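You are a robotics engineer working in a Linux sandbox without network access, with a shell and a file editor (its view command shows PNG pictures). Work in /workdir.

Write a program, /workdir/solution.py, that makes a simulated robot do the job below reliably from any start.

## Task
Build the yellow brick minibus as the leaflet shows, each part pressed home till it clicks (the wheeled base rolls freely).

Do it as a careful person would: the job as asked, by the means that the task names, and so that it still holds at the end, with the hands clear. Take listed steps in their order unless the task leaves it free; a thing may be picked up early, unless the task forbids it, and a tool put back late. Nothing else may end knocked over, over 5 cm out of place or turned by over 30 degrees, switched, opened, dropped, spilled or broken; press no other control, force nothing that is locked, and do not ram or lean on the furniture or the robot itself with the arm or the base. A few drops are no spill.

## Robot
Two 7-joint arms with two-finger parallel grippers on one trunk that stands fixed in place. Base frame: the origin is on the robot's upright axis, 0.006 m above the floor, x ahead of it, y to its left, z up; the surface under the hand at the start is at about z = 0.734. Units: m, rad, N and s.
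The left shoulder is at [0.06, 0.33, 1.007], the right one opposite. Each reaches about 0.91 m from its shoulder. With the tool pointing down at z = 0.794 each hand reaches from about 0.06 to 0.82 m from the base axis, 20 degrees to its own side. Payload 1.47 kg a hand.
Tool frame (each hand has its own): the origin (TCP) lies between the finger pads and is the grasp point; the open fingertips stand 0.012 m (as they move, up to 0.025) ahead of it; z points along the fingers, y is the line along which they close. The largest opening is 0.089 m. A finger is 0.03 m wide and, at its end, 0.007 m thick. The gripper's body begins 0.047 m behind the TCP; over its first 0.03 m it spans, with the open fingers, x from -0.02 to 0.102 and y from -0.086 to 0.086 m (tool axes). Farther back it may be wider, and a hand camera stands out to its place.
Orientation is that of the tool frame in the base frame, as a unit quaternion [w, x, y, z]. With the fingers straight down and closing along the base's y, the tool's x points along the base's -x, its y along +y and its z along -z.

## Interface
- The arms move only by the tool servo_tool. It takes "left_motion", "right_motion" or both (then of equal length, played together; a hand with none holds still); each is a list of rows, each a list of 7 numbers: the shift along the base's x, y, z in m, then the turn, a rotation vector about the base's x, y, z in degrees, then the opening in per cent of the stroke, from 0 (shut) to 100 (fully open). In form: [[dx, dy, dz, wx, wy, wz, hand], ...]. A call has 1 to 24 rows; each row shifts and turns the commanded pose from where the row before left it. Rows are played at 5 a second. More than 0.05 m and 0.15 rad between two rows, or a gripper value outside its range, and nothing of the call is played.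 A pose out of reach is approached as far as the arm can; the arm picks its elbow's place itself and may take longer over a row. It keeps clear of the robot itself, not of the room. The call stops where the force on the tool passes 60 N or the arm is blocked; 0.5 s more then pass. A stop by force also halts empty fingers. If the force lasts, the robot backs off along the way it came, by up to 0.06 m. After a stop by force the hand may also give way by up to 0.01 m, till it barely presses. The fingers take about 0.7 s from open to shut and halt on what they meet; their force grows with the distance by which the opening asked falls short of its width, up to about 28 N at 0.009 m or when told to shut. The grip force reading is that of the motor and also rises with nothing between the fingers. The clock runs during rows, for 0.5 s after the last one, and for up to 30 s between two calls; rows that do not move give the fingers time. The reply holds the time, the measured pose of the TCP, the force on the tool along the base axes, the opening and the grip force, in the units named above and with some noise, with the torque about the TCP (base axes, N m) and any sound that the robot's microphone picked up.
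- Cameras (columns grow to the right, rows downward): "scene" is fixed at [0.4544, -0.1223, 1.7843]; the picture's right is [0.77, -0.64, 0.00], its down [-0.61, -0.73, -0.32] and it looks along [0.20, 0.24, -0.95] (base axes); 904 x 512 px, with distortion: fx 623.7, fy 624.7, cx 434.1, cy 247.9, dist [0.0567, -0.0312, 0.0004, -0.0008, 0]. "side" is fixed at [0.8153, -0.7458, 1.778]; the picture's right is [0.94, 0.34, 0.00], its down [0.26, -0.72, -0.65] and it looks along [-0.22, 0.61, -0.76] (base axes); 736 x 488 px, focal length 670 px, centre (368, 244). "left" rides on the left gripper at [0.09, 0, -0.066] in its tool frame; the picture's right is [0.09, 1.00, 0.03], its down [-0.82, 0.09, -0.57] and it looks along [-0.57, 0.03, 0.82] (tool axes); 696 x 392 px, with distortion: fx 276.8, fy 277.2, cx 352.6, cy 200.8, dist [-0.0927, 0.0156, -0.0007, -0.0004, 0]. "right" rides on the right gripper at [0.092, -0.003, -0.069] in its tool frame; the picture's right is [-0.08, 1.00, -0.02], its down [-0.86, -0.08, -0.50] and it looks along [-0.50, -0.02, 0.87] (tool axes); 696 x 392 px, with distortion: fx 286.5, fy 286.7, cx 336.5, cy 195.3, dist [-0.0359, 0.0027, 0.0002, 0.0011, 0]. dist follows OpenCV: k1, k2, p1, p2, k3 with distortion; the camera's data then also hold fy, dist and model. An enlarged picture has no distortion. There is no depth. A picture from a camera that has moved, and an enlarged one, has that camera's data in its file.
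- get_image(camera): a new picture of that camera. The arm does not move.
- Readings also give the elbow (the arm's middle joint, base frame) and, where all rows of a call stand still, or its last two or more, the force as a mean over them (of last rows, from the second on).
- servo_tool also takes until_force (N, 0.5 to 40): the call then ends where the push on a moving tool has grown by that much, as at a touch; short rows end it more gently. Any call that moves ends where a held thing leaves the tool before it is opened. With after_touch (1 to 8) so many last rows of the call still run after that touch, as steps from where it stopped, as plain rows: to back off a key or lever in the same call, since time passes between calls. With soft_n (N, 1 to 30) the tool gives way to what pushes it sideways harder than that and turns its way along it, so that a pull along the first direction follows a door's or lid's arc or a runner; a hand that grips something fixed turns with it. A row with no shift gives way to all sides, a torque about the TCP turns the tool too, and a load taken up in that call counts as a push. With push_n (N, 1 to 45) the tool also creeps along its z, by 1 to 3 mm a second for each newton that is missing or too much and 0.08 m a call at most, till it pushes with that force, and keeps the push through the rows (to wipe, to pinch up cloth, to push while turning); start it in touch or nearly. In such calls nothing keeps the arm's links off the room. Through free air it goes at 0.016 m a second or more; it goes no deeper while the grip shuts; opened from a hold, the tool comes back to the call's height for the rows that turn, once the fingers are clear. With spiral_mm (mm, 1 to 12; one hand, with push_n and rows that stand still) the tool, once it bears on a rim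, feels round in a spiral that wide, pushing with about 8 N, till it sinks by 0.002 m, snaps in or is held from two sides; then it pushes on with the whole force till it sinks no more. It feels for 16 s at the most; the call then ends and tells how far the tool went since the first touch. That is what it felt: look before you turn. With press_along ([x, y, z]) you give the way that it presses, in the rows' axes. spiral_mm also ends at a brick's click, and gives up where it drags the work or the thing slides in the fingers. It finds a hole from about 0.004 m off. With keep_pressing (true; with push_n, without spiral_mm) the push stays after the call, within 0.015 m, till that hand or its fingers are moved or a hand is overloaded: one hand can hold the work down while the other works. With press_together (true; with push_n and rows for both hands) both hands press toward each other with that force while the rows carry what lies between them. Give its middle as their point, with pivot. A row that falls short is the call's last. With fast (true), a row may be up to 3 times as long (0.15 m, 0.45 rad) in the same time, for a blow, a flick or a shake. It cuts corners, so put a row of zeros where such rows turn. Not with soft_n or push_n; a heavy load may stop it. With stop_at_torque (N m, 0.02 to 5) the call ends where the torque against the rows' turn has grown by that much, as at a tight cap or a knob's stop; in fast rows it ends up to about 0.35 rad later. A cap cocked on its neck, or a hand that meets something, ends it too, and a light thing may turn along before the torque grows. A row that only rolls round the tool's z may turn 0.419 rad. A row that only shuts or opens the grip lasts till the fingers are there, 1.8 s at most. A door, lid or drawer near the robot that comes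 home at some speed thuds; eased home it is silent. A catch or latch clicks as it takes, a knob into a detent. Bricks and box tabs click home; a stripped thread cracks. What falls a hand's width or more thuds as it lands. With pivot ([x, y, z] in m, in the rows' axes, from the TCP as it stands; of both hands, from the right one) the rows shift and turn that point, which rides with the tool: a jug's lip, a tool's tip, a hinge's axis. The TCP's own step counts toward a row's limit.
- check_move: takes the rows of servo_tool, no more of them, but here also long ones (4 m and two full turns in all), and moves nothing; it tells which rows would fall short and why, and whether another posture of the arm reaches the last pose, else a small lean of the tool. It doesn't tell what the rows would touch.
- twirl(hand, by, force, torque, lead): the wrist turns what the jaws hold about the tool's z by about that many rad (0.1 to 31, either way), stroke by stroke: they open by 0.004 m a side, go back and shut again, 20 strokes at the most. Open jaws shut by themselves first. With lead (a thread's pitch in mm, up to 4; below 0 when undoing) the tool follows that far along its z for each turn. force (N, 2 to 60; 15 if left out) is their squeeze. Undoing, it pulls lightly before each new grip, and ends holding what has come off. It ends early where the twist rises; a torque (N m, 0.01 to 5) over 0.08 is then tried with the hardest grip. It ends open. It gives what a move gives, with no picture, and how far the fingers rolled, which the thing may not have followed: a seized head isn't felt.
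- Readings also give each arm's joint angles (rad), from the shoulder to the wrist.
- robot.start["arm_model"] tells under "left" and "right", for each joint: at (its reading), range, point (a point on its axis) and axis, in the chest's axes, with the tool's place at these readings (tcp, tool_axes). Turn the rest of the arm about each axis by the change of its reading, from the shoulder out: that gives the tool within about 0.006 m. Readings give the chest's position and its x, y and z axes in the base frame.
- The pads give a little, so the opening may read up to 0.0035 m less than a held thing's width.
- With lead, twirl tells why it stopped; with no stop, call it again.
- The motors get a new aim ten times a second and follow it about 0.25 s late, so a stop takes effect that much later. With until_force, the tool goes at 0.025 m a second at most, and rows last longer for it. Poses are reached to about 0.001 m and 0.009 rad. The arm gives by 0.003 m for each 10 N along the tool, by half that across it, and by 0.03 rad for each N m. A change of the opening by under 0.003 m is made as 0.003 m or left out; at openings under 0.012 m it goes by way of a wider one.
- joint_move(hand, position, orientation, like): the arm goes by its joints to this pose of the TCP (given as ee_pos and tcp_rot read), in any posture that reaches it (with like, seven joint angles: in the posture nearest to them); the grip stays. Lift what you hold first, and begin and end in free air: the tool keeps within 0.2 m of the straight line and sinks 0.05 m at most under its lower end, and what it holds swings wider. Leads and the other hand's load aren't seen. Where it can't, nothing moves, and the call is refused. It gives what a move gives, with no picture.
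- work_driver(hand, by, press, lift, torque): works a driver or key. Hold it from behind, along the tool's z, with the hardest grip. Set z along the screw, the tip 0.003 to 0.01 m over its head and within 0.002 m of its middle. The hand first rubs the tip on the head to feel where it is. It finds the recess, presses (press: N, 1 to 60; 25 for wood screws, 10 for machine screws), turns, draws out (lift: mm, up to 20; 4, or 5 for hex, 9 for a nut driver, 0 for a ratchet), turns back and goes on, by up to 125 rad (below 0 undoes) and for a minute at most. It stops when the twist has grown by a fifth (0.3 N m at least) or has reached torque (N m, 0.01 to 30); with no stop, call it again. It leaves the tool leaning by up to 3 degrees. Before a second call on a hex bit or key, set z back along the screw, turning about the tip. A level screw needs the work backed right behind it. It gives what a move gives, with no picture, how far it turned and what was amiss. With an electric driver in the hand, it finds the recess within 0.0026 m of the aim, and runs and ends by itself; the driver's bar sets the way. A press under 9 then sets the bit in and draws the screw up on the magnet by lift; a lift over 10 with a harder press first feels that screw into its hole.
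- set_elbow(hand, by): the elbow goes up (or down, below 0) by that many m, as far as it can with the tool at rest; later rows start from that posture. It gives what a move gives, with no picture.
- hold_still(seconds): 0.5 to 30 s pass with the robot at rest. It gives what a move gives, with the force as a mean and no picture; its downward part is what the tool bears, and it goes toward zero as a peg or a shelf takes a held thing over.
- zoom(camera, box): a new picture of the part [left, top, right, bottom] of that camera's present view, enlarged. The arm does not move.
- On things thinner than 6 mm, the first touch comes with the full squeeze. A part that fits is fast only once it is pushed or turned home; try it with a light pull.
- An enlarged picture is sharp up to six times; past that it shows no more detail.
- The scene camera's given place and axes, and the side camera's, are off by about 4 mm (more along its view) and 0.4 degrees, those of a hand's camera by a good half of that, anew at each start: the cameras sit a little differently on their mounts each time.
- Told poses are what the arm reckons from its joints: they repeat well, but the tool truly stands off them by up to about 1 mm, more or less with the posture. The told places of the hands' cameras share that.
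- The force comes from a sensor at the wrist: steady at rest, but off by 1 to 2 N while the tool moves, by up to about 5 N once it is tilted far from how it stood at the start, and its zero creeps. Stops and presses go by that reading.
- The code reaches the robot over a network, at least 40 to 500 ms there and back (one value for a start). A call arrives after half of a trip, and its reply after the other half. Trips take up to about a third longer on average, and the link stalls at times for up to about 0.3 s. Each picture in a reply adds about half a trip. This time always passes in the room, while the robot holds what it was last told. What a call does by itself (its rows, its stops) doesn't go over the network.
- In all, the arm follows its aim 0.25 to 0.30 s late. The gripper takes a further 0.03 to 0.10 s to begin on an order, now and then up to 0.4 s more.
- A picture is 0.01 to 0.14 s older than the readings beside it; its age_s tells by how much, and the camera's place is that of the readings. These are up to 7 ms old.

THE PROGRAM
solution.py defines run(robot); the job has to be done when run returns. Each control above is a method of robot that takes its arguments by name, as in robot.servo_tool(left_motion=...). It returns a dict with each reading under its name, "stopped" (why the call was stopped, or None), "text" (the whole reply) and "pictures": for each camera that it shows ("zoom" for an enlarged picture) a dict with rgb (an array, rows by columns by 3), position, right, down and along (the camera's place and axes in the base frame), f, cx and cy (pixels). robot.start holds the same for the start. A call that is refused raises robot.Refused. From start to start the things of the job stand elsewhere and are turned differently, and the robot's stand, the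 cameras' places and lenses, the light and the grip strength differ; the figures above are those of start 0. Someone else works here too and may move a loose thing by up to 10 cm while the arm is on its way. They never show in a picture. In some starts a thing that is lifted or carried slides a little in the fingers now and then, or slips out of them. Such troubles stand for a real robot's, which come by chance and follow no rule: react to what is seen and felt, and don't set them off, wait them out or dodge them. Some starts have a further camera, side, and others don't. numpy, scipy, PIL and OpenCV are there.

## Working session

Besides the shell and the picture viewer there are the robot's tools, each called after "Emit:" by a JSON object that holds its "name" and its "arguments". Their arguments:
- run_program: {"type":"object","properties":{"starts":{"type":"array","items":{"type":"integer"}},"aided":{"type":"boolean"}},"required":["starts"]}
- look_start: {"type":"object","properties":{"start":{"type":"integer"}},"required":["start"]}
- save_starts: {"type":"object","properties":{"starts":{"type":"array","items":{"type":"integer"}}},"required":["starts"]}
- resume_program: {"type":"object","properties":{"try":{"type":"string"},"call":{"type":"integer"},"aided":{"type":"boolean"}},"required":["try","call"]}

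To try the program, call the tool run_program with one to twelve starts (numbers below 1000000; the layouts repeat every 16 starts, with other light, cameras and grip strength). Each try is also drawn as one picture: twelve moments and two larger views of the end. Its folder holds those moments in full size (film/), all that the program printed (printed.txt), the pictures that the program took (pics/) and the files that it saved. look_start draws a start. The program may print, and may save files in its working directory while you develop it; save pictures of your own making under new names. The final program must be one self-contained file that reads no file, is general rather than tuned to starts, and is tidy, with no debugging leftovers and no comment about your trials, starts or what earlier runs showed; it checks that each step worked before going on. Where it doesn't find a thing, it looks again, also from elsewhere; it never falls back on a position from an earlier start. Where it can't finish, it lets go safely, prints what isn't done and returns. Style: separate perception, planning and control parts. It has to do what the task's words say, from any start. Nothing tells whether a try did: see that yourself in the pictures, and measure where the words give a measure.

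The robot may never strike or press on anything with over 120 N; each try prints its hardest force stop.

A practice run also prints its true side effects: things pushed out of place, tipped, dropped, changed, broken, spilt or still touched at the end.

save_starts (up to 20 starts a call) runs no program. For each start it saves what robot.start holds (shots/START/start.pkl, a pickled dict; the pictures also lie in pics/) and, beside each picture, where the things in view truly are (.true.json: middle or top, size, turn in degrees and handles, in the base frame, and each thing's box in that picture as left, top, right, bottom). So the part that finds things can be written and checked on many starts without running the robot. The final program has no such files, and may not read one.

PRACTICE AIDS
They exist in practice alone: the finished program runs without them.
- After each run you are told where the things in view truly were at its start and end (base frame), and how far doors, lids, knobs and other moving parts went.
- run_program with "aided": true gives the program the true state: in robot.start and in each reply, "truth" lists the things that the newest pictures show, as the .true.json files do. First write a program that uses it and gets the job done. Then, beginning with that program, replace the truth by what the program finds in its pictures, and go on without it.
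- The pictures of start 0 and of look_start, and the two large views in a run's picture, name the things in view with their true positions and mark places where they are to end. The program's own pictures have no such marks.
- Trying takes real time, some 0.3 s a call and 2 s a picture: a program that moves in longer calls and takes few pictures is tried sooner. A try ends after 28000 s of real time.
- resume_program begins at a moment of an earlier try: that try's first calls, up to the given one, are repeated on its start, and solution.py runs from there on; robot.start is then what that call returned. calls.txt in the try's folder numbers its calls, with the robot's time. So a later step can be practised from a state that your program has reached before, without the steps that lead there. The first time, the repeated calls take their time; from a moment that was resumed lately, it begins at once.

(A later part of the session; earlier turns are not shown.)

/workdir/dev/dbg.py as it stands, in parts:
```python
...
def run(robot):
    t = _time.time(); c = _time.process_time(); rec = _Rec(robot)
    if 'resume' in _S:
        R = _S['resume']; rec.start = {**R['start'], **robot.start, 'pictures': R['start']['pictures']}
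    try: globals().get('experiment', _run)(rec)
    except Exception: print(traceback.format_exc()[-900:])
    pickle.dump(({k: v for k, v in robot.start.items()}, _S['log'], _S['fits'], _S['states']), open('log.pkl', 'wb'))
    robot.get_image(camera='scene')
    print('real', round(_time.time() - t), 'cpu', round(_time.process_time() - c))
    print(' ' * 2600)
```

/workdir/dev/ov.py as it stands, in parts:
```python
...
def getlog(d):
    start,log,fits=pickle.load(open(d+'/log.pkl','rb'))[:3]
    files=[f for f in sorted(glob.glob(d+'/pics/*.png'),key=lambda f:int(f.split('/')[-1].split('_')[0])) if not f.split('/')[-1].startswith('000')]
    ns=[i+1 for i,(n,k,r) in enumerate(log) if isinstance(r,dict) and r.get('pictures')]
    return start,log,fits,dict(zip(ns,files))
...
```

Emit:
{"name": "run_program", "arguments": {"starts": [115,116,117,118,119,120,121,122,123,124,125,126]}}

```text
start 115: the program ran to its end; ended at 596 s after 399 calls; force stops 0; side effects: none; picture: runs/040_start115/film.png
truly, at the start (base frame, m): dark grey wheeled base middle [0.666, 0.071, 0.766], turned -42.0 degrees; yellow two-by-four brick middle [0.627, 0.356, 0.764], turned -86.0 degrees; yellow two-by-four brick middle [0.627, -0.139, 0.764], turned -92.0 degrees; white two-by-four brick middle [0.726, -0.178, 0.764], turned 172.0 degrees; yellow two-by-four sloped brick middle [0.691, 0.423, 0.764], turned -33.0 degrees; blue one-by-four window frame middle [0.759, 0.419, 0.773], turned 81.0 degrees; blue one-by-two window frame middle [0.674, 0.242, 0.773], turned -15.0 degrees; blue one-by-two window frame middle [0.575, -0.285, 0.773], turned 174.0 degrees; blue one-by-four window frame middle [0.709, 0.312, 0.773], turned -3.0 degrees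; yellow two-by-four brick middle [0.814, 0.354, 0.764], turned 152.0 degrees; white two-by-four brick middle [0.731, 0.255, 0.764], turned 115.0 degrees; yellow two-by-four brick middle [0.627, -0.332, 0.764], turned -50.0 degrees; orange round brick middle [0.594, -0.219, 0.764], turned 148.0 degrees; toy wheel middle [0.603, 0.075, 0.762], turned to -0.0 degrees (shut 0.0, open 360.0); toy wheel middle [0.675, 0.009, 0.762], turned to -0.0 degrees (shut 0.0, open 360.0); right brick tray middle [0.703, -0.241, 0.756], turned -105.0 degrees
truly, at the end (base frame, m): dark grey wheeled base middle [0.463, 0.0, 0.766], turned -90.0 degrees; yellow two-by-four brick middle [0.463, 0.048, 0.849], turned 0.0 degrees; yellow two-by-four brick middle [0.447, 0.032, 0.792], turned -90.0 degrees; white two-by-four brick middle [0.462, -0.016, 0.792], turned 180.0 degrees; yellow two-by-four sloped brick middle [0.462, -0.048, 0.792], turned -90.0 degrees; blue one-by-four window frame middle [0.462, -0.024, 0.82], turned 0.0 degrees; blue one-by-two window frame middle [0.439, 0.016, 0.82], turned -90.0 degrees; blue one-by-two window frame middle [0.487, 0.016, 0.82], turned 90.0 degrees; blue one-by-four window frame middle [0.463, 0.056, 0.82], turned 0.0 degrees; yellow two-by-four brick middle [0.462, -0.016, 0.849], turned 0.0 degrees; white two-by-four brick middle [0.462, 0.016, 0.849], turned 0.0 degrees; yellow two-by-four brick middle [0.479, 0.032, 0.792], turned -90.0 degrees; orange round brick middle [0.462, -0.016, 0.868], turned 180.0 degrees
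truly, parts that move: toy wheel turns from 0 (shut) to 360 (open) degrees: -0 at the start, -0 to 0.4 on the way, 0.4 at the end; toy wheel turns from 0 (shut) to 360 (open) degrees: -0 at the start, -0 to -0 on the way, -0 at the end; toy wheel turns from 0 (shut) to 360 (open) degrees: -0 at the start, -0 to -0 on the way, -0 at the end; toy wheel turns from 0 (shut) to 360 (open) degrees: -0 at the start, -0 to -0 on the way, -0 at the end; toy wheel turns from 0 (shut) to 360 (open) degrees: -1.4 at the start, -1.4 to -1.4 on the way, -1.4 at the end; toy wheel turns from 0 (shut) to 360 (open) degrees: -0.8 at the start, -0.8 to -0.8 on the way, -0.8 at the end; toy wheel turns from 0 (shut) to 360 (open) degrees: -1.2 at the start, -1.2 to -1.2 on the way, -1.2 at the end; toy wheel turns from 0 (shut) to 360 (open) degrees: 0.2 at the start, 0.2 to 0.2 on the way, 0.2 at the end
The right floor brick is on.
The left floor brick is on.
The white floor brick is on.
The bonnet is on.
The rear window is on.
The right side window is on.
The left side window is on.
The windscreen is on.
The rear roof brick is on.
The white roof brick is on.
The front roof brick is on.
The roof light is on.
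The minibus is built.

start 116: the program ran to its end; ended at 704 s after 465 calls; force stops 0; side effects: none; picture: runs/040_start116/film.png
truly, at the start (base frame, m): dark grey wheeled base middle [0.631, 0.089, 0.761], turned -11.0 degrees; yellow two-by-four brick middle [0.633, 0.468, 0.758], turned -63.0 degrees; yellow two-by-four brick middle [0.732, -0.26, 0.758], turned 156.0 degrees; white two-by-four brick middle [0.7, -0.084, 0.758], turned 124.0 degrees; yellow two-by-four sloped brick middle [0.664, 0.285, 0.758], turned -144.0 degrees; blue one-by-four window frame middle [0.719, 0.454, 0.768], turned -73.0 degrees; blue one-by-two window frame middle [0.703, 0.337, 0.768], turned -97.0 degrees; blue one-by-two window frame middle [0.643, -0.211, 0.768], turned 132.0 degrees; blue one-by-four window frame middle [0.631, 0.38, 0.768], turned 93.0 degrees; yellow two-by-four brick middle [0.567, 0.355, 0.758], turned 110.0 degrees; white two-by-four brick middle [0.561, 0.443, 0.758], turned 115.0 degrees; yellow two-by-four brick middle [0.778, -0.137, 0.758], turned 135.0 degrees; orange round brick middle [0.665, -0.152, 0.758], turned -132.0 degrees; toy wheel middle [0.576, 0.059, 0.757], turned to 0.0 degrees (shut 0.0, open 360.0); toy wheel middle [0.591, 0.138, 0.757], turned to 0.0 degrees (shut 0.0, open 360.0); toy wheel middle [0.672, 0.041, 0.757], turned to 0.0 degrees (shut 0.0, open 360.0)
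truly, at the end (base frame, m): dark grey wheeled base middle [0.485, -0.003, 0.761], turned -90.0 degrees; yellow two-by-four brick middle [0.469, 0.029, 0.786], turned -90.0 degrees; yellow two-by-four brick middle [0.485, -0.019, 0.844], turned -180.0 degrees; white two-by-four brick middle [0.485, 0.013, 0.844], turned 180.0 degrees; yellow two-by-four sloped brick middle [0.485, -0.051, 0.786], turned -90.0 degrees; blue one-by-four window frame middle [0.485, -0.027, 0.815], turned -180.0 degrees; blue one-by-two window frame middle [0.461, 0.013, 0.815], turned -90.0 degrees; blue one-by-two window frame middle [0.509, 0.013, 0.815], turned 90.0 degrees; blue one-by-four window frame middle [0.485, 0.053, 0.815], turned -180.0 degrees; yellow two-by-four brick middle [0.485, 0.045, 0.844], turned 180.0 degrees; white two-by-four brick middle [0.485, -0.019, 0.786], turned 0.0 degrees; yellow two-by-four brick middle [0.501, 0.029, 0.786], turned 90.0 degrees; orange round brick middle [0.485, -0.019, 0.863], turned -90.0 degrees
truly, parts that move: toy wheel turns from 0 (shut) to 360 (open) degrees: 0 at the start, 0 to 0 on the way, 0 at the end; toy wheel turns from 0 (shut) to 360 (open) degrees: 0 at the start, 0 to 0 on the way, 0 at the end; toy wheel turns from 0 (shut) to 360 (open) degrees: 0 at the start, 0 to 0 on the way, 0 at the end; toy wheel turns from 0 (shut) to 360 (open) degrees: 0 at the start, 0 to 0 on the way, 0 at the end; toy wheel turns from 0 (shut) to 360 (open) degrees: -3.5 at the start, -3.5 to -3.5 on the way, -3.5 at the end; toy wheel turns from 0 (shut) to 360 (open) degrees: 2.8 at the start, 2.8 to 2.8 on the way, 2.8 at the end; toy wheel turns from 0 (shut) to 360 (open) degrees: -1.9 at the start, -1.9 to -1.9 on the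 way, -1.9 at the end; toy wheel turns from 0 (shut) to 360 (open) degrees: -4.9 at the start, -4.9 to -4.9 on the way, -4.9 at the end
Setback: the fingers did not get hold of the yellow brick.
The right floor brick is on.
The left floor brick is on.
The white floor brick is on.
Setback: the yellow slope is not on its studs.
The bonnet is on.
The rear window is on.
The right side window is on.
The left side window is on.
The windscreen is on.
The rear roof brick is on.
The white roof brick is on.
The front roof brick is on.
The roof light is on.
The minibus is built.

start 117: the program ran to its end; ended at 787 s after 468 calls; force stops 1, the hardest at 60 N; side effects: none; picture: runs/040_start117/film.png
truly, at the start (base frame, m): dark grey wheeled base middle [0.536, 0.134, 0.768], turned 14.0 degrees; yellow two-by-four brick middle [0.711, 0.486, 0.765], turned -151.0 degrees; yellow two-by-four brick middle [0.645, -0.188, 0.765], turned -134.0 degrees; white two-by-four brick middle [0.688, -0.036, 0.765], turned 120.0 degrees; yellow two-by-four sloped brick middle [0.569, 0.529, 0.765], turned -82.0 degrees; blue one-by-four window frame middle [0.628, 0.435, 0.775], turned -157.0 degrees; blue one-by-two window frame middle [0.587, 0.293, 0.775], turned -116.0 degrees; blue one-by-two window frame middle [0.55, -0.248, 0.775], turned -160.0 degrees; blue one-by-four window frame middle [0.568, 0.393, 0.775], turned 79.0 degrees; yellow two-by-four brick middle [0.588, -0.294, 0.765], turned 10.0 degrees; white two-by-four brick middle [0.666, 0.386, 0.765], turned -129.0 degrees; yellow two-by-four brick middle [0.534, 0.335, 0.765], turned 111.0 degrees; orange round brick middle [0.535, -0.147, 0.765], turned 62.0 degrees; toy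 wheel middle [0.479, 0.162, 0.764], turned to 0.0 degrees (shut 0.0, open 360.0); toy wheel middle [0.498, 0.084, 0.764], turned to 0.0 degrees (shut 0.0, open 360.0); toy wheel middle [0.574, 0.185, 0.764], turned to 0.0 degrees (shut 0.0, open 360.0)
truly, at the end (base frame, m): dark grey wheeled base middle [0.406, 0.087, 0.768], turned -92.0 degrees; yellow two-by-four brick middle [0.408, 0.136, 0.851], turned 178.0 degrees; yellow two-by-four brick middle [0.391, 0.12, 0.793], turned -92.0 degrees; white two-by-four brick middle [0.407, 0.103, 0.851], turned 178.0 degrees; yellow two-by-four sloped brick middle [0.405, 0.039, 0.793], turned -92.0 degrees; blue one-by-four window frame middle [0.406, 0.063, 0.822], turned 178.0 degrees; blue one-by-two window frame middle [0.383, 0.104, 0.822], turned -92.0 degrees; blue one-by-two window frame middle [0.431, 0.103, 0.822], turned -92.0 degrees; blue one-by-four window frame middle [0.408, 0.144, 0.822], turned 178.0 degrees; yellow two-by-four brick middle [0.406, 0.072, 0.851], turned 178.0 degrees; white two-by-four brick middle [0.406, 0.071, 0.793], turned 178.0 degrees; yellow two-by-four brick middle [0.423, 0.119, 0.793], turned 88.0 degrees; orange round brick middle [0.406, 0.072, 0.87], turned 88.0 degrees; crayons middle [0.444, -0.706, 0.759], turned -3.0 degrees; left brick tray middle [0.625, 0.417, 0.758], turned -89.0 degrees; toy wheel middle [0.368, 0.138, 0.764], turned to 10.9 degrees (shut 0.0, open 360.0)
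truly, parts that move: toy wheel turns from 0 (shut) to 360 (open) degrees: 0 at the start, 0 to 0 on the way, 0 at the end; toy wheel turns from 0 (shut) to 360 (open) degrees: 0 at the start, 0 to 0 on the way, 0 at the end; toy wheel turns from 0 (shut) to 360 (open) degrees: 0 at the start, 0 to 0 on the way, 0 at the end; toy wheel turns from 0 (shut) to 360 (open) degrees: 0 at the start, -14.9 to 50.1 on the way, 10.9 at the end; toy wheel turns from 0 (shut) to 360 (open) degrees: 0 at the start, 0 to 0 on the way, 0 at the end; toy wheel turns from 0 (shut) to 360 (open) degrees: 1.4 at the start, 1.4 to 1.4 on the way, 1.4 at the end; toy wheel turns from 0 (shut) to 360 (open) degrees: -0 at the start, -0 to -0 on the way, -0 at the end; toy wheel turns from 0 (shut) to 360 (open) degrees: 0.5 at the start, 0.5 to 0.5 on the way, 0.5 at the end
The right floor brick is on.
The left floor brick is on.
The white floor brick is on.
The bonnet is on.
The rear window is on.
The right side window is on.
The left side window is on.
The windscreen is on.
The rear roof brick is on.
The white roof brick is on.
The front roof brick is on.
The roof light is on.
The minibus is built.

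start 118: the program ran to its end; ended at 552 s after 383 calls; force stops 0; side effects: none; picture: runs/040_start118/film.png
truly, at the start (base frame, m): dark grey wheeled base middle [0.506, -0.044, 0.763], turned -12.0 degrees; yellow two-by-four brick middle [0.534, 0.325, 0.761], turned 49.0 degrees; yellow two-by-four brick middle [0.62, 0.37, 0.761], turned 27.0 degrees; white two-by-four brick middle [0.501, -0.217, 0.761], turned 81.0 degrees; yellow two-by-four sloped brick middle [0.635, -0.393, 0.761], turned -101.0 degrees; blue one-by-four window frame middle [0.591, -0.196, 0.77], turned -24.0 degrees; blue one-by-two window frame middle [0.557, -0.425, 0.77], turned 52.0 degrees; blue one-by-two window frame middle [0.498, 0.238, 0.77], turned 34.0 degrees; blue one-by-four window frame middle [0.574, -0.24, 0.77], turned -41.0 degrees; yellow two-by-four brick middle [0.502, -0.292, 0.761], turned -177.0 degrees; white two-by-four brick middle [0.617, 0.285, 0.761], turned 168.0 degrees; yellow two-by-four brick middle [0.624, -0.309, 0.761], turned 76.0 degrees; orange round brick middle [0.68, 0.337, 0.761], turned 101.0 degrees; left brick tray middle [0.593, -0.315, 0.753], turned -87.0 degrees; toy wheel middle [0.466, 0.006, 0.759], turned to 0.0 degrees (shut 0.0, open 360.0); toy wheel middle [0.545, -0.093, 0.759], turned to 0.0 degrees (shut 0.0, open 360.0)
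truly, at the end (base frame, m): dark grey wheeled base middle [0.456, -0.029, 0.763], turned -91.0 degrees; yellow two-by-four brick middle [0.471, -0.062, 0.789], turned -91.0 degrees; yellow two-by-four brick middle [0.439, -0.061, 0.789], turned -91.0 degrees; white two-by-four brick middle [0.456, -0.045, 0.847], turned 179.0 degrees; yellow two-by-four sloped brick middle [0.457, 0.019, 0.789], turned 89.0 degrees; blue one-by-four window frame middle [0.457, -0.005, 0.818], turned -1.0 degrees; blue one-by-two window frame middle [0.48, -0.046, 0.818], turned 89.0 degrees; blue one-by-two window frame middle [0.432, -0.045, 0.818], turned 89.0 degrees; blue one-by-four window frame middle [0.455, -0.085, 0.818], turned 179.0 degrees; yellow two-by-four brick middle [0.456, -0.014, 0.846], turned 179.0 degrees; white two-by-four brick middle [0.456, -0.013, 0.789], turned -1.0 degrees; yellow two-by-four brick middle [0.455, -0.078, 0.847], turned -1.0 degrees; orange round brick middle [0.456, -0.014, 0.866], turned 89.0 degrees; left brick tray middle [0.593, -0.315, 0.753], turned -87.0 degrees; right brick tray middle [0.613, 0.263, 0.753], turned -91.0 degrees
truly, parts that move: toy wheel turns from 0 (shut) to 360 (open) degrees: 0 at the start, 0 to 0 on the way, 0 at the end; toy wheel turns from 0 (shut) to 360 (open) degrees: 0 at the start, -0.1 to 0 on the way, -0.1 at the end; toy wheel turns from 0 (shut) to 360 (open) degrees: 0 at the start, 0 to 0 on the way, 0 at the end; toy wheel turns from 0 (shut) to 360 (open) degrees: 0 at the start, 0 to 1.7 on the way, 1.7 at the end; toy wheel turns from 0 (shut) to 360 (open) degrees: -3 at the start, -3 to -3 on the way, -3 at the end; toy wheel turns from 0 (shut) to 360 (open) degrees: -2.5 at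 the start, -2.5 to -2.5 on the way, -2.5 at the end; toy wheel turns from 0 (shut) to 360 (open) degrees: -1.1 at the start, -1.1 to -1.1 on the way, -1.1 at the end; toy wheel turns from 0 (shut) to 360 (open) degrees: -3.1 at the start, -3.1 to -3.1 on the way, -3.1 at the end
The right floor brick is on.
The left floor brick is on.
The white floor brick is on.
The bonnet is on.
The rear window is on.
The right side window is on.
The left side window is on.
The windscreen is on.
The rear roof brick is on.
The white roof brick is on.
The front roof brick is on.
The roof light is on.
The minibus is built.

start 119: the program ran to its end; ended at 737 s after 404 calls; force stops 0; side effects: none; picture: runs/040_start119/film.png
truly, at the start (base frame, m): dark grey wheeled base middle [0.631, 0.064, 0.761], turned 79.0 degrees; yellow two-by-four brick middle [0.532, 0.453, 0.759], turned -111.0 degrees; yellow two-by-four brick middle [0.633, 0.272, 0.759], turned -26.0 degrees; white two-by-four brick middle [0.661, -0.145, 0.759], turned -71.0 degrees; yellow two-by-four sloped brick middle [0.519, -0.175, 0.759], turned -65.0 degrees; blue one-by-four window frame middle [0.667, 0.47, 0.769], turned 136.0 degrees; blue one-by-two window frame middle [0.592, 0.447, 0.769], turned 127.0 degrees; blue one-by-two window frame middle [0.53, -0.31, 0.769], turned 29.0 degrees; blue one-by-four window frame middle [0.59, 0.375, 0.769], turned 94.0 degrees; yellow two-by-four brick middle [0.653, 0.339, 0.759], turned 104.0 degrees; white two-by-four brick middle [0.522, 0.349, 0.759], turned 73.0 degrees; yellow two-by-four brick middle [0.637, -0.299, 0.759], turned 11.0 degrees; orange round brick middle [0.508, -0.276, 0.759], turned 98.0 degrees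; left brick tray middle [0.634, 0.353, 0.751], turned -95.0 degrees; right brick tray middle [0.617, -0.242, 0.751], turned -78.0 degrees; toy wheel middle [0.583, 0.023, 0.757], turned to 0.0 degrees (shut 0.0, open 360.0)
truly, at the end (base frame, m): dark grey wheeled base middle [0.446, 0.048, 0.761], turned 90.0 degrees; yellow two-by-four brick middle [0.446, 0.032, 0.845], turned 180.0 degrees; yellow two-by-four brick middle [0.462, 0.08, 0.787], turned -90.0 degrees; white two-by-four brick middle [0.446, 0.032, 0.787], turned 0.0 degrees; yellow two-by-four sloped brick middle [0.446, 0.0, 0.787], turned -90.0 degrees; blue one-by-four window frame middle [0.446, 0.024, 0.816], turned 0.0 degrees; blue one-by-two window frame middle [0.422, 0.064, 0.816], turned 90.0 degrees; blue one-by-two window frame middle [0.47, 0.064, 0.816], turned 90.0 degrees; blue one-by-four window frame middle [0.446, 0.104, 0.816], turned 180.0 degrees; yellow two-by-four brick middle [0.446, 0.096, 0.845], turned 180.0 degrees; white two-by-four brick middle [0.446, 0.064, 0.845], turned 0.0 degrees; yellow two-by-four brick middle [0.43, 0.08, 0.787], turned 90.0 degrees; orange round brick middle [0.446, 0.032, 0.864], turned 90.0 degrees; left brick tray middle [0.634, 0.353, 0.751], turned -95.0 degrees
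truly, parts that move: toy wheel turns from 0 (shut) to 360 (open) degrees: 0 at the start, 0 to 12.6 on the way, 12.6 at the end; toy wheel turns from 0 (shut) to 360 (open) degrees: 0 at the start, 0 to 0 on the way, 0 at the end; toy wheel turns from 0 (shut) to 360 (open) degrees: 0 at the start, 0 to 0 on the way, 0 at the end; toy wheel turns from 0 (shut) to 360 (open) degrees: 0 at the start, 0 to 0 on the way, 0 at the end; toy wheel turns from 0 (shut) to 360 (open) degrees: 0 at the start, 0 to 0.9 on the way, 0.9 at the end; toy wheel turns from 0 (shut) to 360 (open) degrees: 0.2 at the start, 0.2 to 0.2 on the way, 0.2 at the end; toy wheel turns from 0 (shut) to 360 (open) degrees: -0.2 at the start, -0.2 to -0.2 on the way, -0.2 at the end; toy wheel turns from 0 (shut) to 360 (open) degrees: 0.9 at the start, 0.9 to 0.9 on the way, 0.9 at the end
The right floor brick is on.
The left floor brick is on.
The white floor brick is on.
The bonnet is on.
The rear window is on.
The right side window is on.
The left side window is on.
The windscreen is on.
The rear roof brick is on.
The white roof brick is on.
The front roof brick is on.
The roof light is on.
The minibus is built.

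start 120: the program ran to its end; ended at 795 s after 477 calls; force stops 0; side effects: none; picture: runs/040_start120/film.png
truly, at the start (base frame, m): dark grey wheeled base middle [0.685, 0.053, 0.754], turned 109.0 degrees; yellow two-by-four brick middle [0.741, -0.152, 0.752], turned -18.0 degrees; yellow two-by-four brick middle [0.715, -0.296, 0.752], turned 74.0 degrees; white two-by-four brick middle [0.618, -0.191, 0.752], turned 171.0 degrees; yellow two-by-four sloped brick middle [0.791, 0.291, 0.752], turned 22.0 degrees; blue one-by-four window frame middle [0.674, 0.459, 0.761], turned -85.0 degrees; blue one-by-two window frame middle [0.595, 0.296, 0.761], turned -120.0 degrees; blue one-by-two window frame middle [0.622, -0.327, 0.761], turned -24.0 degrees; blue one-by-four window frame middle [0.686, 0.251, 0.761], turned -126.0 degrees; yellow two-by-four brick middle [0.768, 0.448, 0.752], turned 150.0 degrees; white two-by-four brick middle [0.693, 0.351, 0.752], turned 132.0 degrees; yellow two-by-four brick middle [0.638, 0.414, 0.752], turned -69.0 degrees; orange round brick middle [0.611, -0.277, 0.752], turned -177.0 degrees; toy wheel middle [0.664, -0.007, 0.75], turned to -0.0 degrees (shut 0.0, open 360.0); toy wheel middle [0.631, 0.086, 0.75], turned to -0.0 degrees (shut 0.0, open 360.0); right brick tray middle [0.728, -0.26, 0.744], turned -84.0 degrees
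truly, at the end (base frame, m): dark grey wheeled base middle [0.465, 0.006, 0.754], turned 89.0 degrees; yellow two-by-four brick middle [0.481, 0.038, 0.78], turned -91.0 degrees; yellow two-by-four brick middle [0.449, 0.038, 0.78], turned 89.0 degrees; white two-by-four brick middle [0.465, 0.022, 0.837], turned 179.0 degrees; yellow two-by-four sloped brick middle [0.464, -0.042, 0.78], turned -91.0 degrees; blue one-by-four window frame middle [0.464, -0.018, 0.808], turned 179.0 degrees; blue one-by-two window frame middle [0.441, 0.022, 0.808], turned -91.0 degrees; blue one-by-two window frame middle [0.489, 0.022, 0.808], turned -91.0 degrees; blue one-by-four window frame middle [0.465, 0.062, 0.808], turned -1.0 degrees; yellow two-by-four brick middle [0.465, -0.01, 0.837], turned 179.0 degrees; white two-by-four brick middle [0.464, -0.01, 0.78], turned -1.0 degrees; yellow two-by-four brick middle [0.465, 0.054, 0.837], turned -1.0 degrees; orange round brick middle [0.464, -0.01, 0.856], turned 179.0 degrees
truly, parts that move: toy wheel turns from 0 (shut) to 360 (open) degrees: -0 at the start, -0 to -0 on the way, -0 at the end; toy wheel turns from 0 (shut) to 360 (open) degrees: -0 at the start, -0 to -0 on the way, -0 at the end; toy wheel turns from 0 (shut) to 360 (open) degrees: -0 at the start, -0 to -0 on the way, -0 at the end; toy wheel turns from 0 (shut) to 360 (open) degrees: -0 at the start, -0 to -0 on the way, -0 at the end; toy wheel turns from 0 (shut) to 360 (open) degrees: -2.8 at the start, -2.8 to -2.8 on the way, -2.8 at the end; toy wheel turns from 0 (shut) to 360 (open) degrees: -0.1 at the start, -0.1 to -0.1 on the way, -0.1 at the end; toy wheel turns from 0 (shut) to 360 (open) degrees: -1.5 at the start, -1.5 to -1.5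 on the way, -1.5 at the end; toy wheel turns from 0 (shut) to 360 (open) degrees: -3.3 at the start, -3.3 to -3.3 on the way, -3.3 at the end
The right floor brick is on.
The left floor brick is on.
The white floor brick is on.
The bonnet is on.
The rear window is on.
The right side window is on.
The left side window is on.
The windscreen is on.
The rear roof brick is on.
The white roof brick is on.
The front roof brick is on.
The roof light is on.
The minibus is built.

start 121: the program ran to its end; ended at 908 s after 462 calls; force stops 0; side effects: none; picture: runs/040_start121/film.png
truly, at the start (base frame, m): dark grey wheeled base middle [0.606, 0.057, 0.753], turned -30.0 degrees; yellow two-by-four brick middle [0.787, -0.28, 0.751], turned -71.0 degrees; yellow two-by-four brick middle [0.693, 0.303, 0.751], turned -117.0 degrees; white two-by-four brick middle [0.595, -0.28, 0.751], turned 178.0 degrees; yellow two-by-four sloped brick middle [0.638, -0.201, 0.751], turned -148.0 degrees; blue one-by-four window frame middle [0.689, -0.182, 0.761], turned 123.0 degrees; blue one-by-two window frame middle [0.704, -0.323, 0.761], turned -65.0 degrees; blue one-by-two window frame middle [0.552, 0.195, 0.761], turned -71.0 degrees; blue one-by-four window frame middle [0.693, -0.266, 0.761], turned 178.0 degrees; yellow two-by-four brick middle [0.619, 0.425, 0.751], turned -70.0 degrees; white two-by-four brick middle [0.662, -0.413, 0.751], turned -158.0 degrees; yellow two-by-four brick middle [0.552, 0.4, 0.751], turned 27.0 degrees; orange round brick middle [0.552, 0.303, 0.751], turned -79.0 degrees; toy wheel middle [0.584, 0.116, 0.749], turned to -0.0 degrees (shut 0.0, open 360.0); toy wheel middle [0.543, 0.047, 0.749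], turned to -0.0 degrees (shut 0.0, open 360.0); crayons middle [0.534, -0.818, 0.761], turned 0.0 degrees
truly, at the end (base frame, m): dark grey wheeled base middle [0.453, -0.02, 0.753], turned -89.0 degrees; yellow two-by-four brick middle [0.453, -0.004, 0.837], turned 1.0 degrees; yellow two-by-four brick middle [0.438, -0.052, 0.779], turned -89.0 degrees; white two-by-four brick middle [0.454, -0.036, 0.837], turned 1.0 degrees; yellow two-by-four sloped brick middle [0.452, 0.028, 0.779], turned 91.0 degrees; blue one-by-four window frame middle [0.453, 0.004, 0.808], turned -179.0 degrees; blue one-by-two window frame middle [0.478, -0.035, 0.808], turned -89.0 degrees; blue one-by-two window frame middle [0.43, -0.036, 0.808], turned -89.0 degrees; blue one-by-four window frame middle [0.455, -0.076, 0.808], turned 1.0 degrees; yellow two-by-four brick middle [0.454, -0.068, 0.837], turned -179.0 degrees; white two-by-four brick middle [0.453, -0.004, 0.779], turned -179.0 degrees; yellow two-by-four brick middle [0.47, -0.052, 0.779], turned -89.0 degrees; orange round brick middle [0.453, -0.004, 0.856], turned -89.0 degrees
truly, parts that move: toy wheel turns from 0 (shut) to 360 (open) degrees: -0 at the start, -0 to -0 on the way, -0 at the end; toy wheel turns from 0 (shut) to 360 (open) degrees: -0 at the start, -0 to -0 on the way, -0 at the end; toy wheel turns from 0 (shut) to 360 (open) degrees: -0 at the start, -0 to -0 on the way, -0 at the end; toy wheel turns from 0 (shut) to 360 (open) degrees: -0 at the start, -0 to -0 on the way, -0 at the end; toy wheel turns from 0 (shut) to 360 (open) degrees: 0.5 at the start, 0.5 to 0.5 on the way, 0.5 at the end; toy wheel turns from 0 (shut) to 360 (open) degrees: 0.5 at the start, 0.5 to 0.5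 on the way, 0.5 at the end; toy wheel turns from 0 (shut) to 360 (open) degrees: 1 at the start, 1 to 1 on the way, 1 at the end; toy wheel turns from 0 (shut) to 360 (open) degrees: 0.9 at the start, 0.9 to 0.9 on the way, 0.9 at the end
The right floor brick is on.
The left floor brick is on.
The white floor brick is on.
The bonnet is on.
The rear window is on.
The right side window is on.
The left side window is on.
The windscreen is on.
The rear roof brick is on.
The white roof brick is on.
The front roof brick is on.
Setback: no orange round brick is to be seen.
The roof light is on.
The minibus is built.

start 122: the program ran to its end; ended at 728 s after 456 calls; force stops 0; side effects: none; picture: runs/040_start122/film.png
truly, at the start (base frame, m): dark grey wheeled base middle [0.599, 0.054, 0.757], turned 103.0 degrees; yellow two-by-four brick middle [0.518, 0.433, 0.755], turned 11.0 degrees; yellow two-by-four brick middle [0.737, -0.351, 0.755], turned 12.0 degrees; white two-by-four brick middle [0.549, -0.288, 0.755], turned 114.0 degrees; yellow two-by-four sloped brick middle [0.581, 0.448, 0.755], turned 9.0 degrees; blue one-by-four window frame middle [0.637, 0.402, 0.765], turned 92.0 degrees; blue one-by-two window frame middle [0.545, 0.371, 0.765], turned -174.0 degrees; blue one-by-two window frame middle [0.603, -0.399, 0.765], turned 59.0 degrees; blue one-by-four window frame middle [0.648, 0.249, 0.765], turned -163.0 degrees; yellow two-by-four brick middle [0.529, 0.255, 0.755], turned -122.0 degrees; white two-by-four brick middle [0.654, 0.332, 0.755], turned 178.0 degrees; yellow two-by-four brick middle [0.638, -0.261, 0.755], turned -114.0 degrees; orange round brick middle [0.586, -0.339, 0.755], turned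 -38.0 degrees; toy wheel middle [0.548, 0.093, 0.753], turned to -0.0 degrees (shut 0.0, open 360.0); toy wheel middle [0.626, 0.111, 0.753], turned to -0.0 degrees (shut 0.0, open 360.0); toy wheel middle [0.571, -0.003, 0.753], turned to -0.0 degrees (shut 0.0, open 360.0)
truly, at the end (base frame, m): dark grey wheeled base middle [0.455, -0.006, 0.757], turned 88.0 degrees; yellow two-by-four brick middle [0.454, -0.022, 0.841], turned -2.0 degrees; yellow two-by-four brick middle [0.472, 0.025, 0.783], turned 88.0 degrees; white two-by-four brick middle [0.455, 0.01, 0.841], turned 178.0 degrees; yellow two-by-four sloped brick middle [0.453, -0.054, 0.783], turned -92.0 degrees; blue one-by-four window frame middle [0.457, 0.05, 0.812], turned 178.0 degrees; blue one-by-two window frame middle [0.431, 0.011, 0.812], turned -92.0 degrees; blue one-by-two window frame middle [0.479, 0.009, 0.812], turned 88.0 degrees; blue one-by-four window frame middle [0.454, -0.03, 0.812], turned 178.0 degrees; yellow two-by-four brick middle [0.456, 0.042, 0.841], turned -2.0 degrees; white two-by-four brick middle [0.454, -0.022, 0.783], turned -2.0 degrees; yellow two-by-four brick middle [0.44, 0.026, 0.783], turned -92.0 degrees; orange round brick middle [0.454, -0.022, 0.86], turned -2.0 degrees; left brick tray middle [0.624, 0.338, 0.747], turned -89.0 degrees
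truly, parts that move: toy wheel turns from 0 (shut) to 360 (open) degrees: -0 at the start, -0 to 2 on the way, 2 at the end; toy wheel turns from 0 (shut) to 360 (open) degrees: -0 at the start, -0 to 1.6 on the way, 1.6 at the end; toy wheel turns from 0 (shut) to 360 (open) degrees: -0 at the start, -0 to -0 on the way, -0 at the end; toy wheel turns from 0 (shut) to 360 (open) degrees: -0 at the start, -0 to -0 on the way, -0 at the end; toy wheel turns from 0 (shut) to 360 (open) degrees: -0.5 at the start, -0.5 to -0.5 on the way, -0.5 at the end; toy wheel turns from 0 (shut) to 360 (open) degrees: 0.4 at the start, 0.4 to 0.4 on the way, 0.4 at the end; toy wheel turns from 0 (shut) to 360 (open) degrees: 2.9 at the start, 2.9 to 2.9 on the way, 2.9 at the end; toy wheel turns from 0 (shut) to 360 (open) degrees: 2 at the start, 2 to 2 on the way, 2 at the end
The right floor brick is on.
The left floor brick is on.
The white floor brick is on.
The bonnet is on.
The rear window is on.
The right side window is on.
The left side window is on.
The windscreen is on.
The rear roof brick is on.
Setback: the fingers did not get hold of the white brick.
The white roof brick is on.
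The front roof brick is on.
The roof light is on.
The minibus is built.

start 123: the program ran to its end; ended at 621 s after 365 calls; force stops 0; side effects: none; picture: runs/040_start123/film.png
truly, at the start (base frame, m): dark grey wheeled base middle [0.671, 0.045, 0.75], turned 69.0 degrees; yellow two-by-four brick middle [0.709, 0.319, 0.748], turned -49.0 degrees; yellow two-by-four brick middle [0.605, 0.422, 0.748], turned -138.0 degrees; white two-by-four brick middle [0.525, -0.106, 0.748], turned -101.0 degrees; yellow two-by-four sloped brick middle [0.699, -0.155, 0.748], turned -35.0 degrees; blue one-by-four window frame middle [0.69, 0.506, 0.753], turned -9.0 degrees; blue one-by-two window frame middle [0.59, -0.314, 0.757], turned 0.0 degrees; blue one-by-two window frame middle [0.579, 0.253, 0.757], turned 78.0 degrees; blue one-by-four window frame middle [0.555, -0.255, 0.757], turned 19.0 degrees; yellow two-by-four brick middle [0.607, -0.109, 0.748], turned 74.0 degrees; white two-by-four brick middle [0.682, 0.455, 0.748], turned 78.0 degrees; yellow two-by-four brick middle [0.657, -0.237, 0.748], turned 4.0 degrees; orange round brick middle [0.618, 0.358, 0.748], turned -153.0 degrees; left brick tray middle [0.628, -0.225, 0.74], turned -98.0 degrees; toy wheel middle [0.651, 0.105, 0.746], turned to -0.0 degrees (shut 0.0, open 360.0); toy wheel middle [0.616, 0.014, 0.746], turned to -0.0 degrees (shut 0.0, open 360.0)
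truly, at the end (base frame, m): dark grey wheeled base middle [0.448, 0.056, 0.75], turned 91.0 degrees; yellow two-by-four brick middle [0.464, 0.024, 0.776], turned -89.0 degrees; yellow two-by-four brick middle [0.447, 0.071, 0.833], turned 1.0 degrees; white two-by-four brick middle [0.447, 0.072, 0.776], turned 1.0 degrees; yellow two-by-four sloped brick middle [0.447, 0.104, 0.776], turned 91.0 degrees; blue one-by-four window frame middle [0.447, 0.079, 0.804], turned 1.0 degrees; blue one-by-two window frame middle [0.424, 0.039, 0.804], turned -89.0 degrees; blue one-by-two window frame middle [0.472, 0.04, 0.804], turned 91.0 degrees; blue one-by-four window frame middle [0.448, -0.001, 0.804], turned 1.0 degrees; yellow two-by-four brick middle [0.448, 0.007, 0.833], turned 1.0 degrees; white two-by-four brick middle [0.448, 0.039, 0.833], turned 1.0 degrees; yellow two-by-four brick middle [0.432, 0.023, 0.776], turned -89.0 degrees; orange round brick middle [0.447, 0.071, 0.852], turned -179.0 degrees; crayons middle [0.361, -0.74, 0.741], turned -11.0 degrees; clay middle [0.468, -0.773, 0.742], turned -92.0 degrees
truly, parts that move: toy wheel turns from 0 (shut) to 360 (open) degrees: -0 at the start, -0 to -0 on the way, -0 at the end; toy wheel turns from 0 (shut) to 360 (open) degrees: -0 at the start, -0 to -0 on the way, -0 at the end; toy wheel turns from 0 (shut) to 360 (open) degrees: -0 at the start, -0 to -0 on the way, -0 at the end; toy wheel turns from 0 (shut) to 360 (open) degrees: -0 at the start, -0 to -0 on the way, -0 at the end; toy wheel turns from 0 (shut) to 360 (open) degrees: 1 at the start, 1 to 1 on the way, 1 at the end; toy wheel turns from 0 (shut) to 360 (open) degrees: 1.4 at the start, 1.4 to 1.4 on the way, 1.4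 at the end; toy wheel turns from 0 (shut) to 360 (open) degrees: 1.7 at the start, 1.7 to 1.7 on the way, 1.7 at the end; toy wheel turns from 0 (shut) to 360 (open) degrees: 0.6 at the start, 0.6 to 0.6 on the way, 0.6 at the end
The right floor brick is on.
The left floor brick is on.
The white floor brick is on.
The bonnet is on.
The rear window is on.
The right side window is on.
The left side window is on.
The windscreen is on.
The rear roof brick is on.
The white roof brick is on.
The front roof brick is on.
The roof light is on.
The minibus is built.

start 124: the program ran to its end; ended at 759 s after 491 calls; force stops 0; side effects: none; picture: runs/040_start124/film.png
truly, at the start (base frame, m): dark grey wheeled base middle [0.725, 0.038, 0.75], turned -152.0 degrees; yellow two-by-four brick middle [0.825, -0.185, 0.747], turned 151.0 degrees; yellow two-by-four brick middle [0.554, 0.309, 0.747], turned -34.0 degrees; white two-by-four brick middle [0.668, 0.154, 0.747], turned 3.0 degrees; yellow two-by-four sloped brick middle [0.73, -0.304, 0.747], turned -117.0 degrees; blue one-by-four window frame middle [0.742, -0.149, 0.757], turned -87.0 degrees; blue one-by-two window frame middle [0.744, -0.234, 0.757], turned 175.0 degrees; blue one-by-two window frame middle [0.596, 0.151, 0.757], turned 102.0 degrees; blue one-by-four window frame middle [0.773, -0.36, 0.757], turned -1.0 degrees; yellow two-by-four brick middle [0.653, -0.246, 0.747], turned 12.0 degrees; white two-by-four brick middle [0.685, -0.158, 0.747], turned -111.0 degrees; yellow two-by-four brick middle [0.718, 0.34, 0.747], turned -12.0 degrees; orange round brick middle [0.579, 0.228, 0.747], turned 159.0 degrees; toy wheel middle [0.662, 0.051, 0.746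], turned to -0.0 degrees (shut 0.0, open 360.0); right brick tray middle [0.682, 0.277, 0.74], turned -68.0 degrees; toy wheel middle [0.749, 0.097, 0.746], turned to -0.0 degrees (shut 0.0, open 360.0)
truly, at the end (base frame, m): dark grey wheeled base middle [0.462, 0.0, 0.75], turned -91.0 degrees; yellow two-by-four brick middle [0.463, 0.016, 0.833], turned -1.0 degrees; yellow two-by-four brick middle [0.461, -0.048, 0.833], turned 179.0 degrees; white two-by-four brick middle [0.463, 0.016, 0.775], turned -1.0 degrees; yellow two-by-four sloped brick middle [0.463, 0.048, 0.775], turned 89.0 degrees; blue one-by-four window frame middle [0.463, 0.024, 0.804], turned -1.0 degrees; blue one-by-two window frame middle [0.438, -0.015, 0.804], turned 89.0 degrees; blue one-by-two window frame middle [0.486, -0.016, 0.804], turned 89.0 degrees; blue one-by-four window frame middle [0.461, -0.056, 0.804], turned -1.0 degrees; yellow two-by-four brick middle [0.446, -0.032, 0.775], turned 89.0 degrees; white two-by-four brick middle [0.462, -0.016, 0.833], turned -1.0 degrees; yellow two-by-four brick middle [0.478, -0.032, 0.775], turned -91.0 degrees; orange round brick middle [0.463, 0.016, 0.852], turned 89.0 degrees
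truly, parts that move: toy wheel turns from 0 (shut) to 360 (open) degrees: -0 at the start, -0 to -0 on the way, -0 at the end; toy wheel turns from 0 (shut) to 360 (open) degrees: -0 at the start, -0 to -0 on the way, -0 at the end; toy wheel turns from 0 (shut) to 360 (open) degrees: -0 at the start, -0 to -0 on the way, -0 at the end; toy wheel turns from 0 (shut) to 360 (open) degrees: -2 at the start, -2 to -2 on the way, -2 at the end; toy wheel turns from 0 (shut) to 360 (open) degrees: -1.7 at the start, -1.7 to -1.7 on the way, -1.7 at the end; toy wheel turns from 0 (shut) to 360 (open) degrees: -1.5 at the start, -1.5 to -1.5 on the way, -1.5 at the end; toy wheel turns from 0 (shut) to 360 (open) degrees: -1.9 at the start, -1.9 to -1.9 on the way, -1.9 at the end; toy wheel turns from 0 (shut) to 360 (open) degrees: -1.9 at the start, -1.9 to -1.9 on the way, -1.9 at the end
The right floor brick is on.
The left floor brick is on.
The white floor brick is on.
The bonnet is on.
The rear window is on.
The right side window is on.
The left side window is on.
The windscreen is on.
The rear roof brick is on.
The white roof brick is on.
The front roof brick is on.
The roof light is on.
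The minibus is built.

start 125: the program ran to its end; ended at 675 s after 420 calls; force stops 0; side effects: none; picture: runs/040_start125/film.png
truly, at the start (base frame, m): dark grey wheeled base middle [0.632, -0.01, 0.768], turned 129.0 degrees; yellow two-by-four brick middle [0.538, -0.176, 0.765], turned 132.0 degrees; yellow two-by-four brick middle [0.662, 0.407, 0.765], turned -69.0 degrees; white two-by-four brick middle [0.649, -0.176, 0.765], turned -90.0 degrees; yellow two-by-four sloped brick middle [0.785, 0.323, 0.765], turned 141.0 degrees; blue one-by-four window frame middle [0.717, 0.427, 0.775], turned 136.0 degrees; blue one-by-two window frame middle [0.624, 0.239, 0.775], turned -164.0 degrees; blue one-by-two window frame middle [0.465, -0.308, 0.775], turned 80.0 degrees; blue one-by-four window frame middle [0.71, 0.199, 0.775], turned 151.0 degrees; yellow two-by-four brick middle [0.588, -0.308, 0.765], turned -157.0 degrees; white two-by-four brick middle [0.595, 0.286, 0.765], turned 165.0 degrees; yellow two-by-four brick middle [0.712, 0.282, 0.765], turned -71.0 degrees; orange round brick middle [0.499, -0.204, 0.765], turned -43.0 degrees; toy wheel middle [0.57, 0.003, 0.764], turned to 0.0 degrees (shut 0.0, open 360.0); toy wheel middle [0.633, 0.053, 0.764], turned to 0.0 degrees (shut 0.0, open 360.0); right brick tray middle [0.605, -0.26, 0.758], turned -104.0 degrees
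truly, at the end (base frame, m): dark grey wheeled base middle [0.447, 0.056, 0.768], turned 90.0 degrees; yellow two-by-four brick middle [0.463, 0.088, 0.793], turned 90.0 degrees; yellow two-by-four brick middle [0.447, 0.104, 0.851], turned 0.0 degrees; white two-by-four brick middle [0.447, 0.04, 0.793], turned 0.0 degrees; yellow two-by-four sloped brick middle [0.446, 0.008, 0.793], turned -90.0 degrees; blue one-by-four window frame middle [0.447, 0.112, 0.822], turned 180.0 degrees; blue one-by-two window frame middle [0.423, 0.072, 0.822], turned -90.0 degrees; blue one-by-two window frame middle [0.47, 0.072, 0.822], turned 90.0 degrees; blue one-by-four window frame middle [0.446, 0.032, 0.822], turned 0.0 degrees; yellow two-by-four brick middle [0.431, 0.088, 0.793], turned -90.0 degrees; white two-by-four brick middle [0.446, 0.072, 0.851], turned 0.0 degrees; yellow two-by-four brick middle [0.447, 0.04, 0.851], turned 180.0 degrees; orange round brick middle [0.447, 0.04, 0.87], turned 0.0 degrees; crayons middle [0.359, -0.776, 0.759], turned -11.0 degrees; right brick tray middle [0.605, -0.26, 0.758], turned -104.0 degrees; toy wheel middle [0.407, 0.105, 0.764], turned to 1.6 degrees (shut 0.0, open 360.0)
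truly, parts that move: toy wheel turns from 0 (shut) to 360 (open) degrees: 0 at the start, 0 to 0 on the way, 0 at the end; toy wheel turns from 0 (shut) to 360 (open) degrees: 0 at the start, 0 to 0 on the way, 0 at the end; toy wheel turns from 0 (shut) to 360 (open) degrees: 0 at the start, 0 to 0 on the way, 0 at the end; toy wheel turns from 0 (shut) to 360 (open) degrees: 0 at the start, 0 to 0 on the way, 0 at the end; toy wheel turns from 0 (shut) to 360 (open) degrees: 0.4 at the start, 0.4 to 0.4 on the way, 0.4 at the end; toy wheel turns from 0 (shut) to 360 (open) degrees: 0.2 at the start, 0.2 to 0.2 on the way, 0.2 at the end; toy wheel turns from 0 (shut) to 360 (open) degrees: -4.1 at the start, -4.1 to -4.1 on the way, -4.1 at the end; toy wheel turns from 0 (shut) to 360 (open) degrees: 0.9 at the start, 0.9 to 0.9 on the way, 0.9 at the end
The right floor brick is on.
The left floor brick is on.
The white floor brick is on.
The bonnet is on.
The rear window is on.
The right side window is on.
The left side window is on.
The windscreen is on.
The rear roof brick is on.
The white roof brick is on.
The front roof brick is on.
The roof light is on.
The minibus is built.

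start 126: the program ran to its end; ended at 610 s after 385 calls; force stops 0; side effects: none; picture: runs/040_start126/film.png
truly, at the start (base frame, m): dark grey wheeled base middle [0.677, 0.122, 0.757], turned -125.0 degrees; yellow two-by-four brick middle [0.705, 0.448, 0.754], turned 108.0 degrees; yellow two-by-four brick middle [0.614, 0.29, 0.754], turned 130.0 degrees; white two-by-four brick middle [0.778, -0.12, 0.754], turned -53.0 degrees; yellow two-by-four sloped brick middle [0.721, -0.212, 0.754], turned -179.0 degrees; blue one-by-four window frame middle [0.682, -0.108, 0.764], turned 169.0 degrees; blue one-by-two window frame middle [0.697, -0.306, 0.764], turned 17.0 degrees; blue one-by-two window frame middle [0.592, 0.388, 0.764], turned -140.0 degrees; blue one-by-four window frame middle [0.766, -0.281, 0.764], turned -71.0 degrees; yellow two-by-four brick middle [0.608, -0.239, 0.754], turned 102.0 degrees; white two-by-four brick middle [0.716, 0.306, 0.754], turned -148.0 degrees; yellow two-by-four brick middle [0.608, -0.141, 0.754], turned -178.0 degrees; orange round brick middle [0.748, 0.486, 0.754], turned -69.0 degrees; toy wheel middle [0.616, 0.104, 0.753], turned to -0.0 degrees (shut 0.0, open 360.0); toy wheel middle [0.672, 0.185, 0.753], turned to -0.0 degrees (shut 0.0, open 360.0); toy wheel middle [0.681, 0.058, 0.753], turned to -0.0 degrees (shut 0.0, open 360.0)
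truly, at the end (base frame, m): 
truly, parts that move: toy wheel turns from 0 (shut) to 360 (open) degrees: -0 at the start, -0 to -0 on the way, -0 at the end; toy wheel turns from 0 (shut) to 360 (open) degrees: -0 at the start, -0 to -0 on the way, -0 at the end; toy wheel turns from 0 (shut) to 360 (open) degrees: -0 at the start, -0 to -0 on the way, -0 at the end; toy wheel turns from 0 (shut) to 360 (open) degrees: -0 at the start, -0 to -0 on the way, -0 at the end; toy wheel turns from 0 (shut) to 360 (open) degrees: -0.3 at the start, -0.3 to -0.3 on the way, -0.3 at the end; toy wheel turns from 0 (shut) to 360 (open) degrees: 0.1 at the start, 0.1 to 0.1 on the way, 0.1 at the end; toy wheel turns from 0 (shut) to 360 (open) degrees: -1.8 at the start, -1.8 to -1.8 on the way, -1.8 at the end; toy wheel turns from 0 (shut) to 360 (open) degrees: -0.1 at the start, -0.1 to -0.1 on the way, -0.1 at the end
The right floor brick is on.
The left floor brick is on.
The white floor brick is on.
The bonnet is on.
The rear window is on.
The right side window is on.
The left side window is on.
The windscreen is on.
The rear roof brick is on.
The white roof brick is on.
The front roof brick is on.
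The roof light is on.
The minibus is built.
```

```bash
cd /workdir && cp solution.py dev/good_040.py && cat > dev/mont2.py <<'E'
import glob,cv2,numpy as np,os,sys
d,a,b,out=sys.argv[1],float(sys.argv[2]),float(sys.argv[3]),sys.argv[4]
calls=[l.split() for l in open(d+'/calls.txt')]
zt=[c[1] for c in calls if c[3] in('zoom','get_image')]
fs=[f for f in sorted(glob.glob(d+'/pics/*.png')) if not os.path.basename(f).startswith('000')]
tiles=[]
for f,t in zip(fs,zt):
    if a<float(t)<b:
        im=cv2.imread(f); h,w=im.shape[:2]
        k=min(240/w,150/h); im=cv2.resize(im,None,fx=k,fy=k,interpolation=cv2.INTER_AREA)
        T=np.zeros((150,240,3),np.uint8); T[:im.shape[0],:im.shape[1]]=im[:150,:240]
        cv2.putText(T,os.path.basename(f)[:3]+' '+t,(3,14),0,0.5,(0,0,255),2); tiles.append(T)
while len(tiles)%7: tiles.append(np.zeros_like(tiles[0]))
cv2.imwrite(out,np.vstack([np.hstack(tiles[i:i+7]) for i in range(0,len(tiles),7)]))
E
python3 dev/mont2.py runs/040_start116 270 400 dev/m116.png; python3 dev/mont2.py runs/040_start121 760 910 dev/m121.png; python3 dev/mont2.py runs/040_start122 540 640 dev/m122.png
```

```text
(no output)
```

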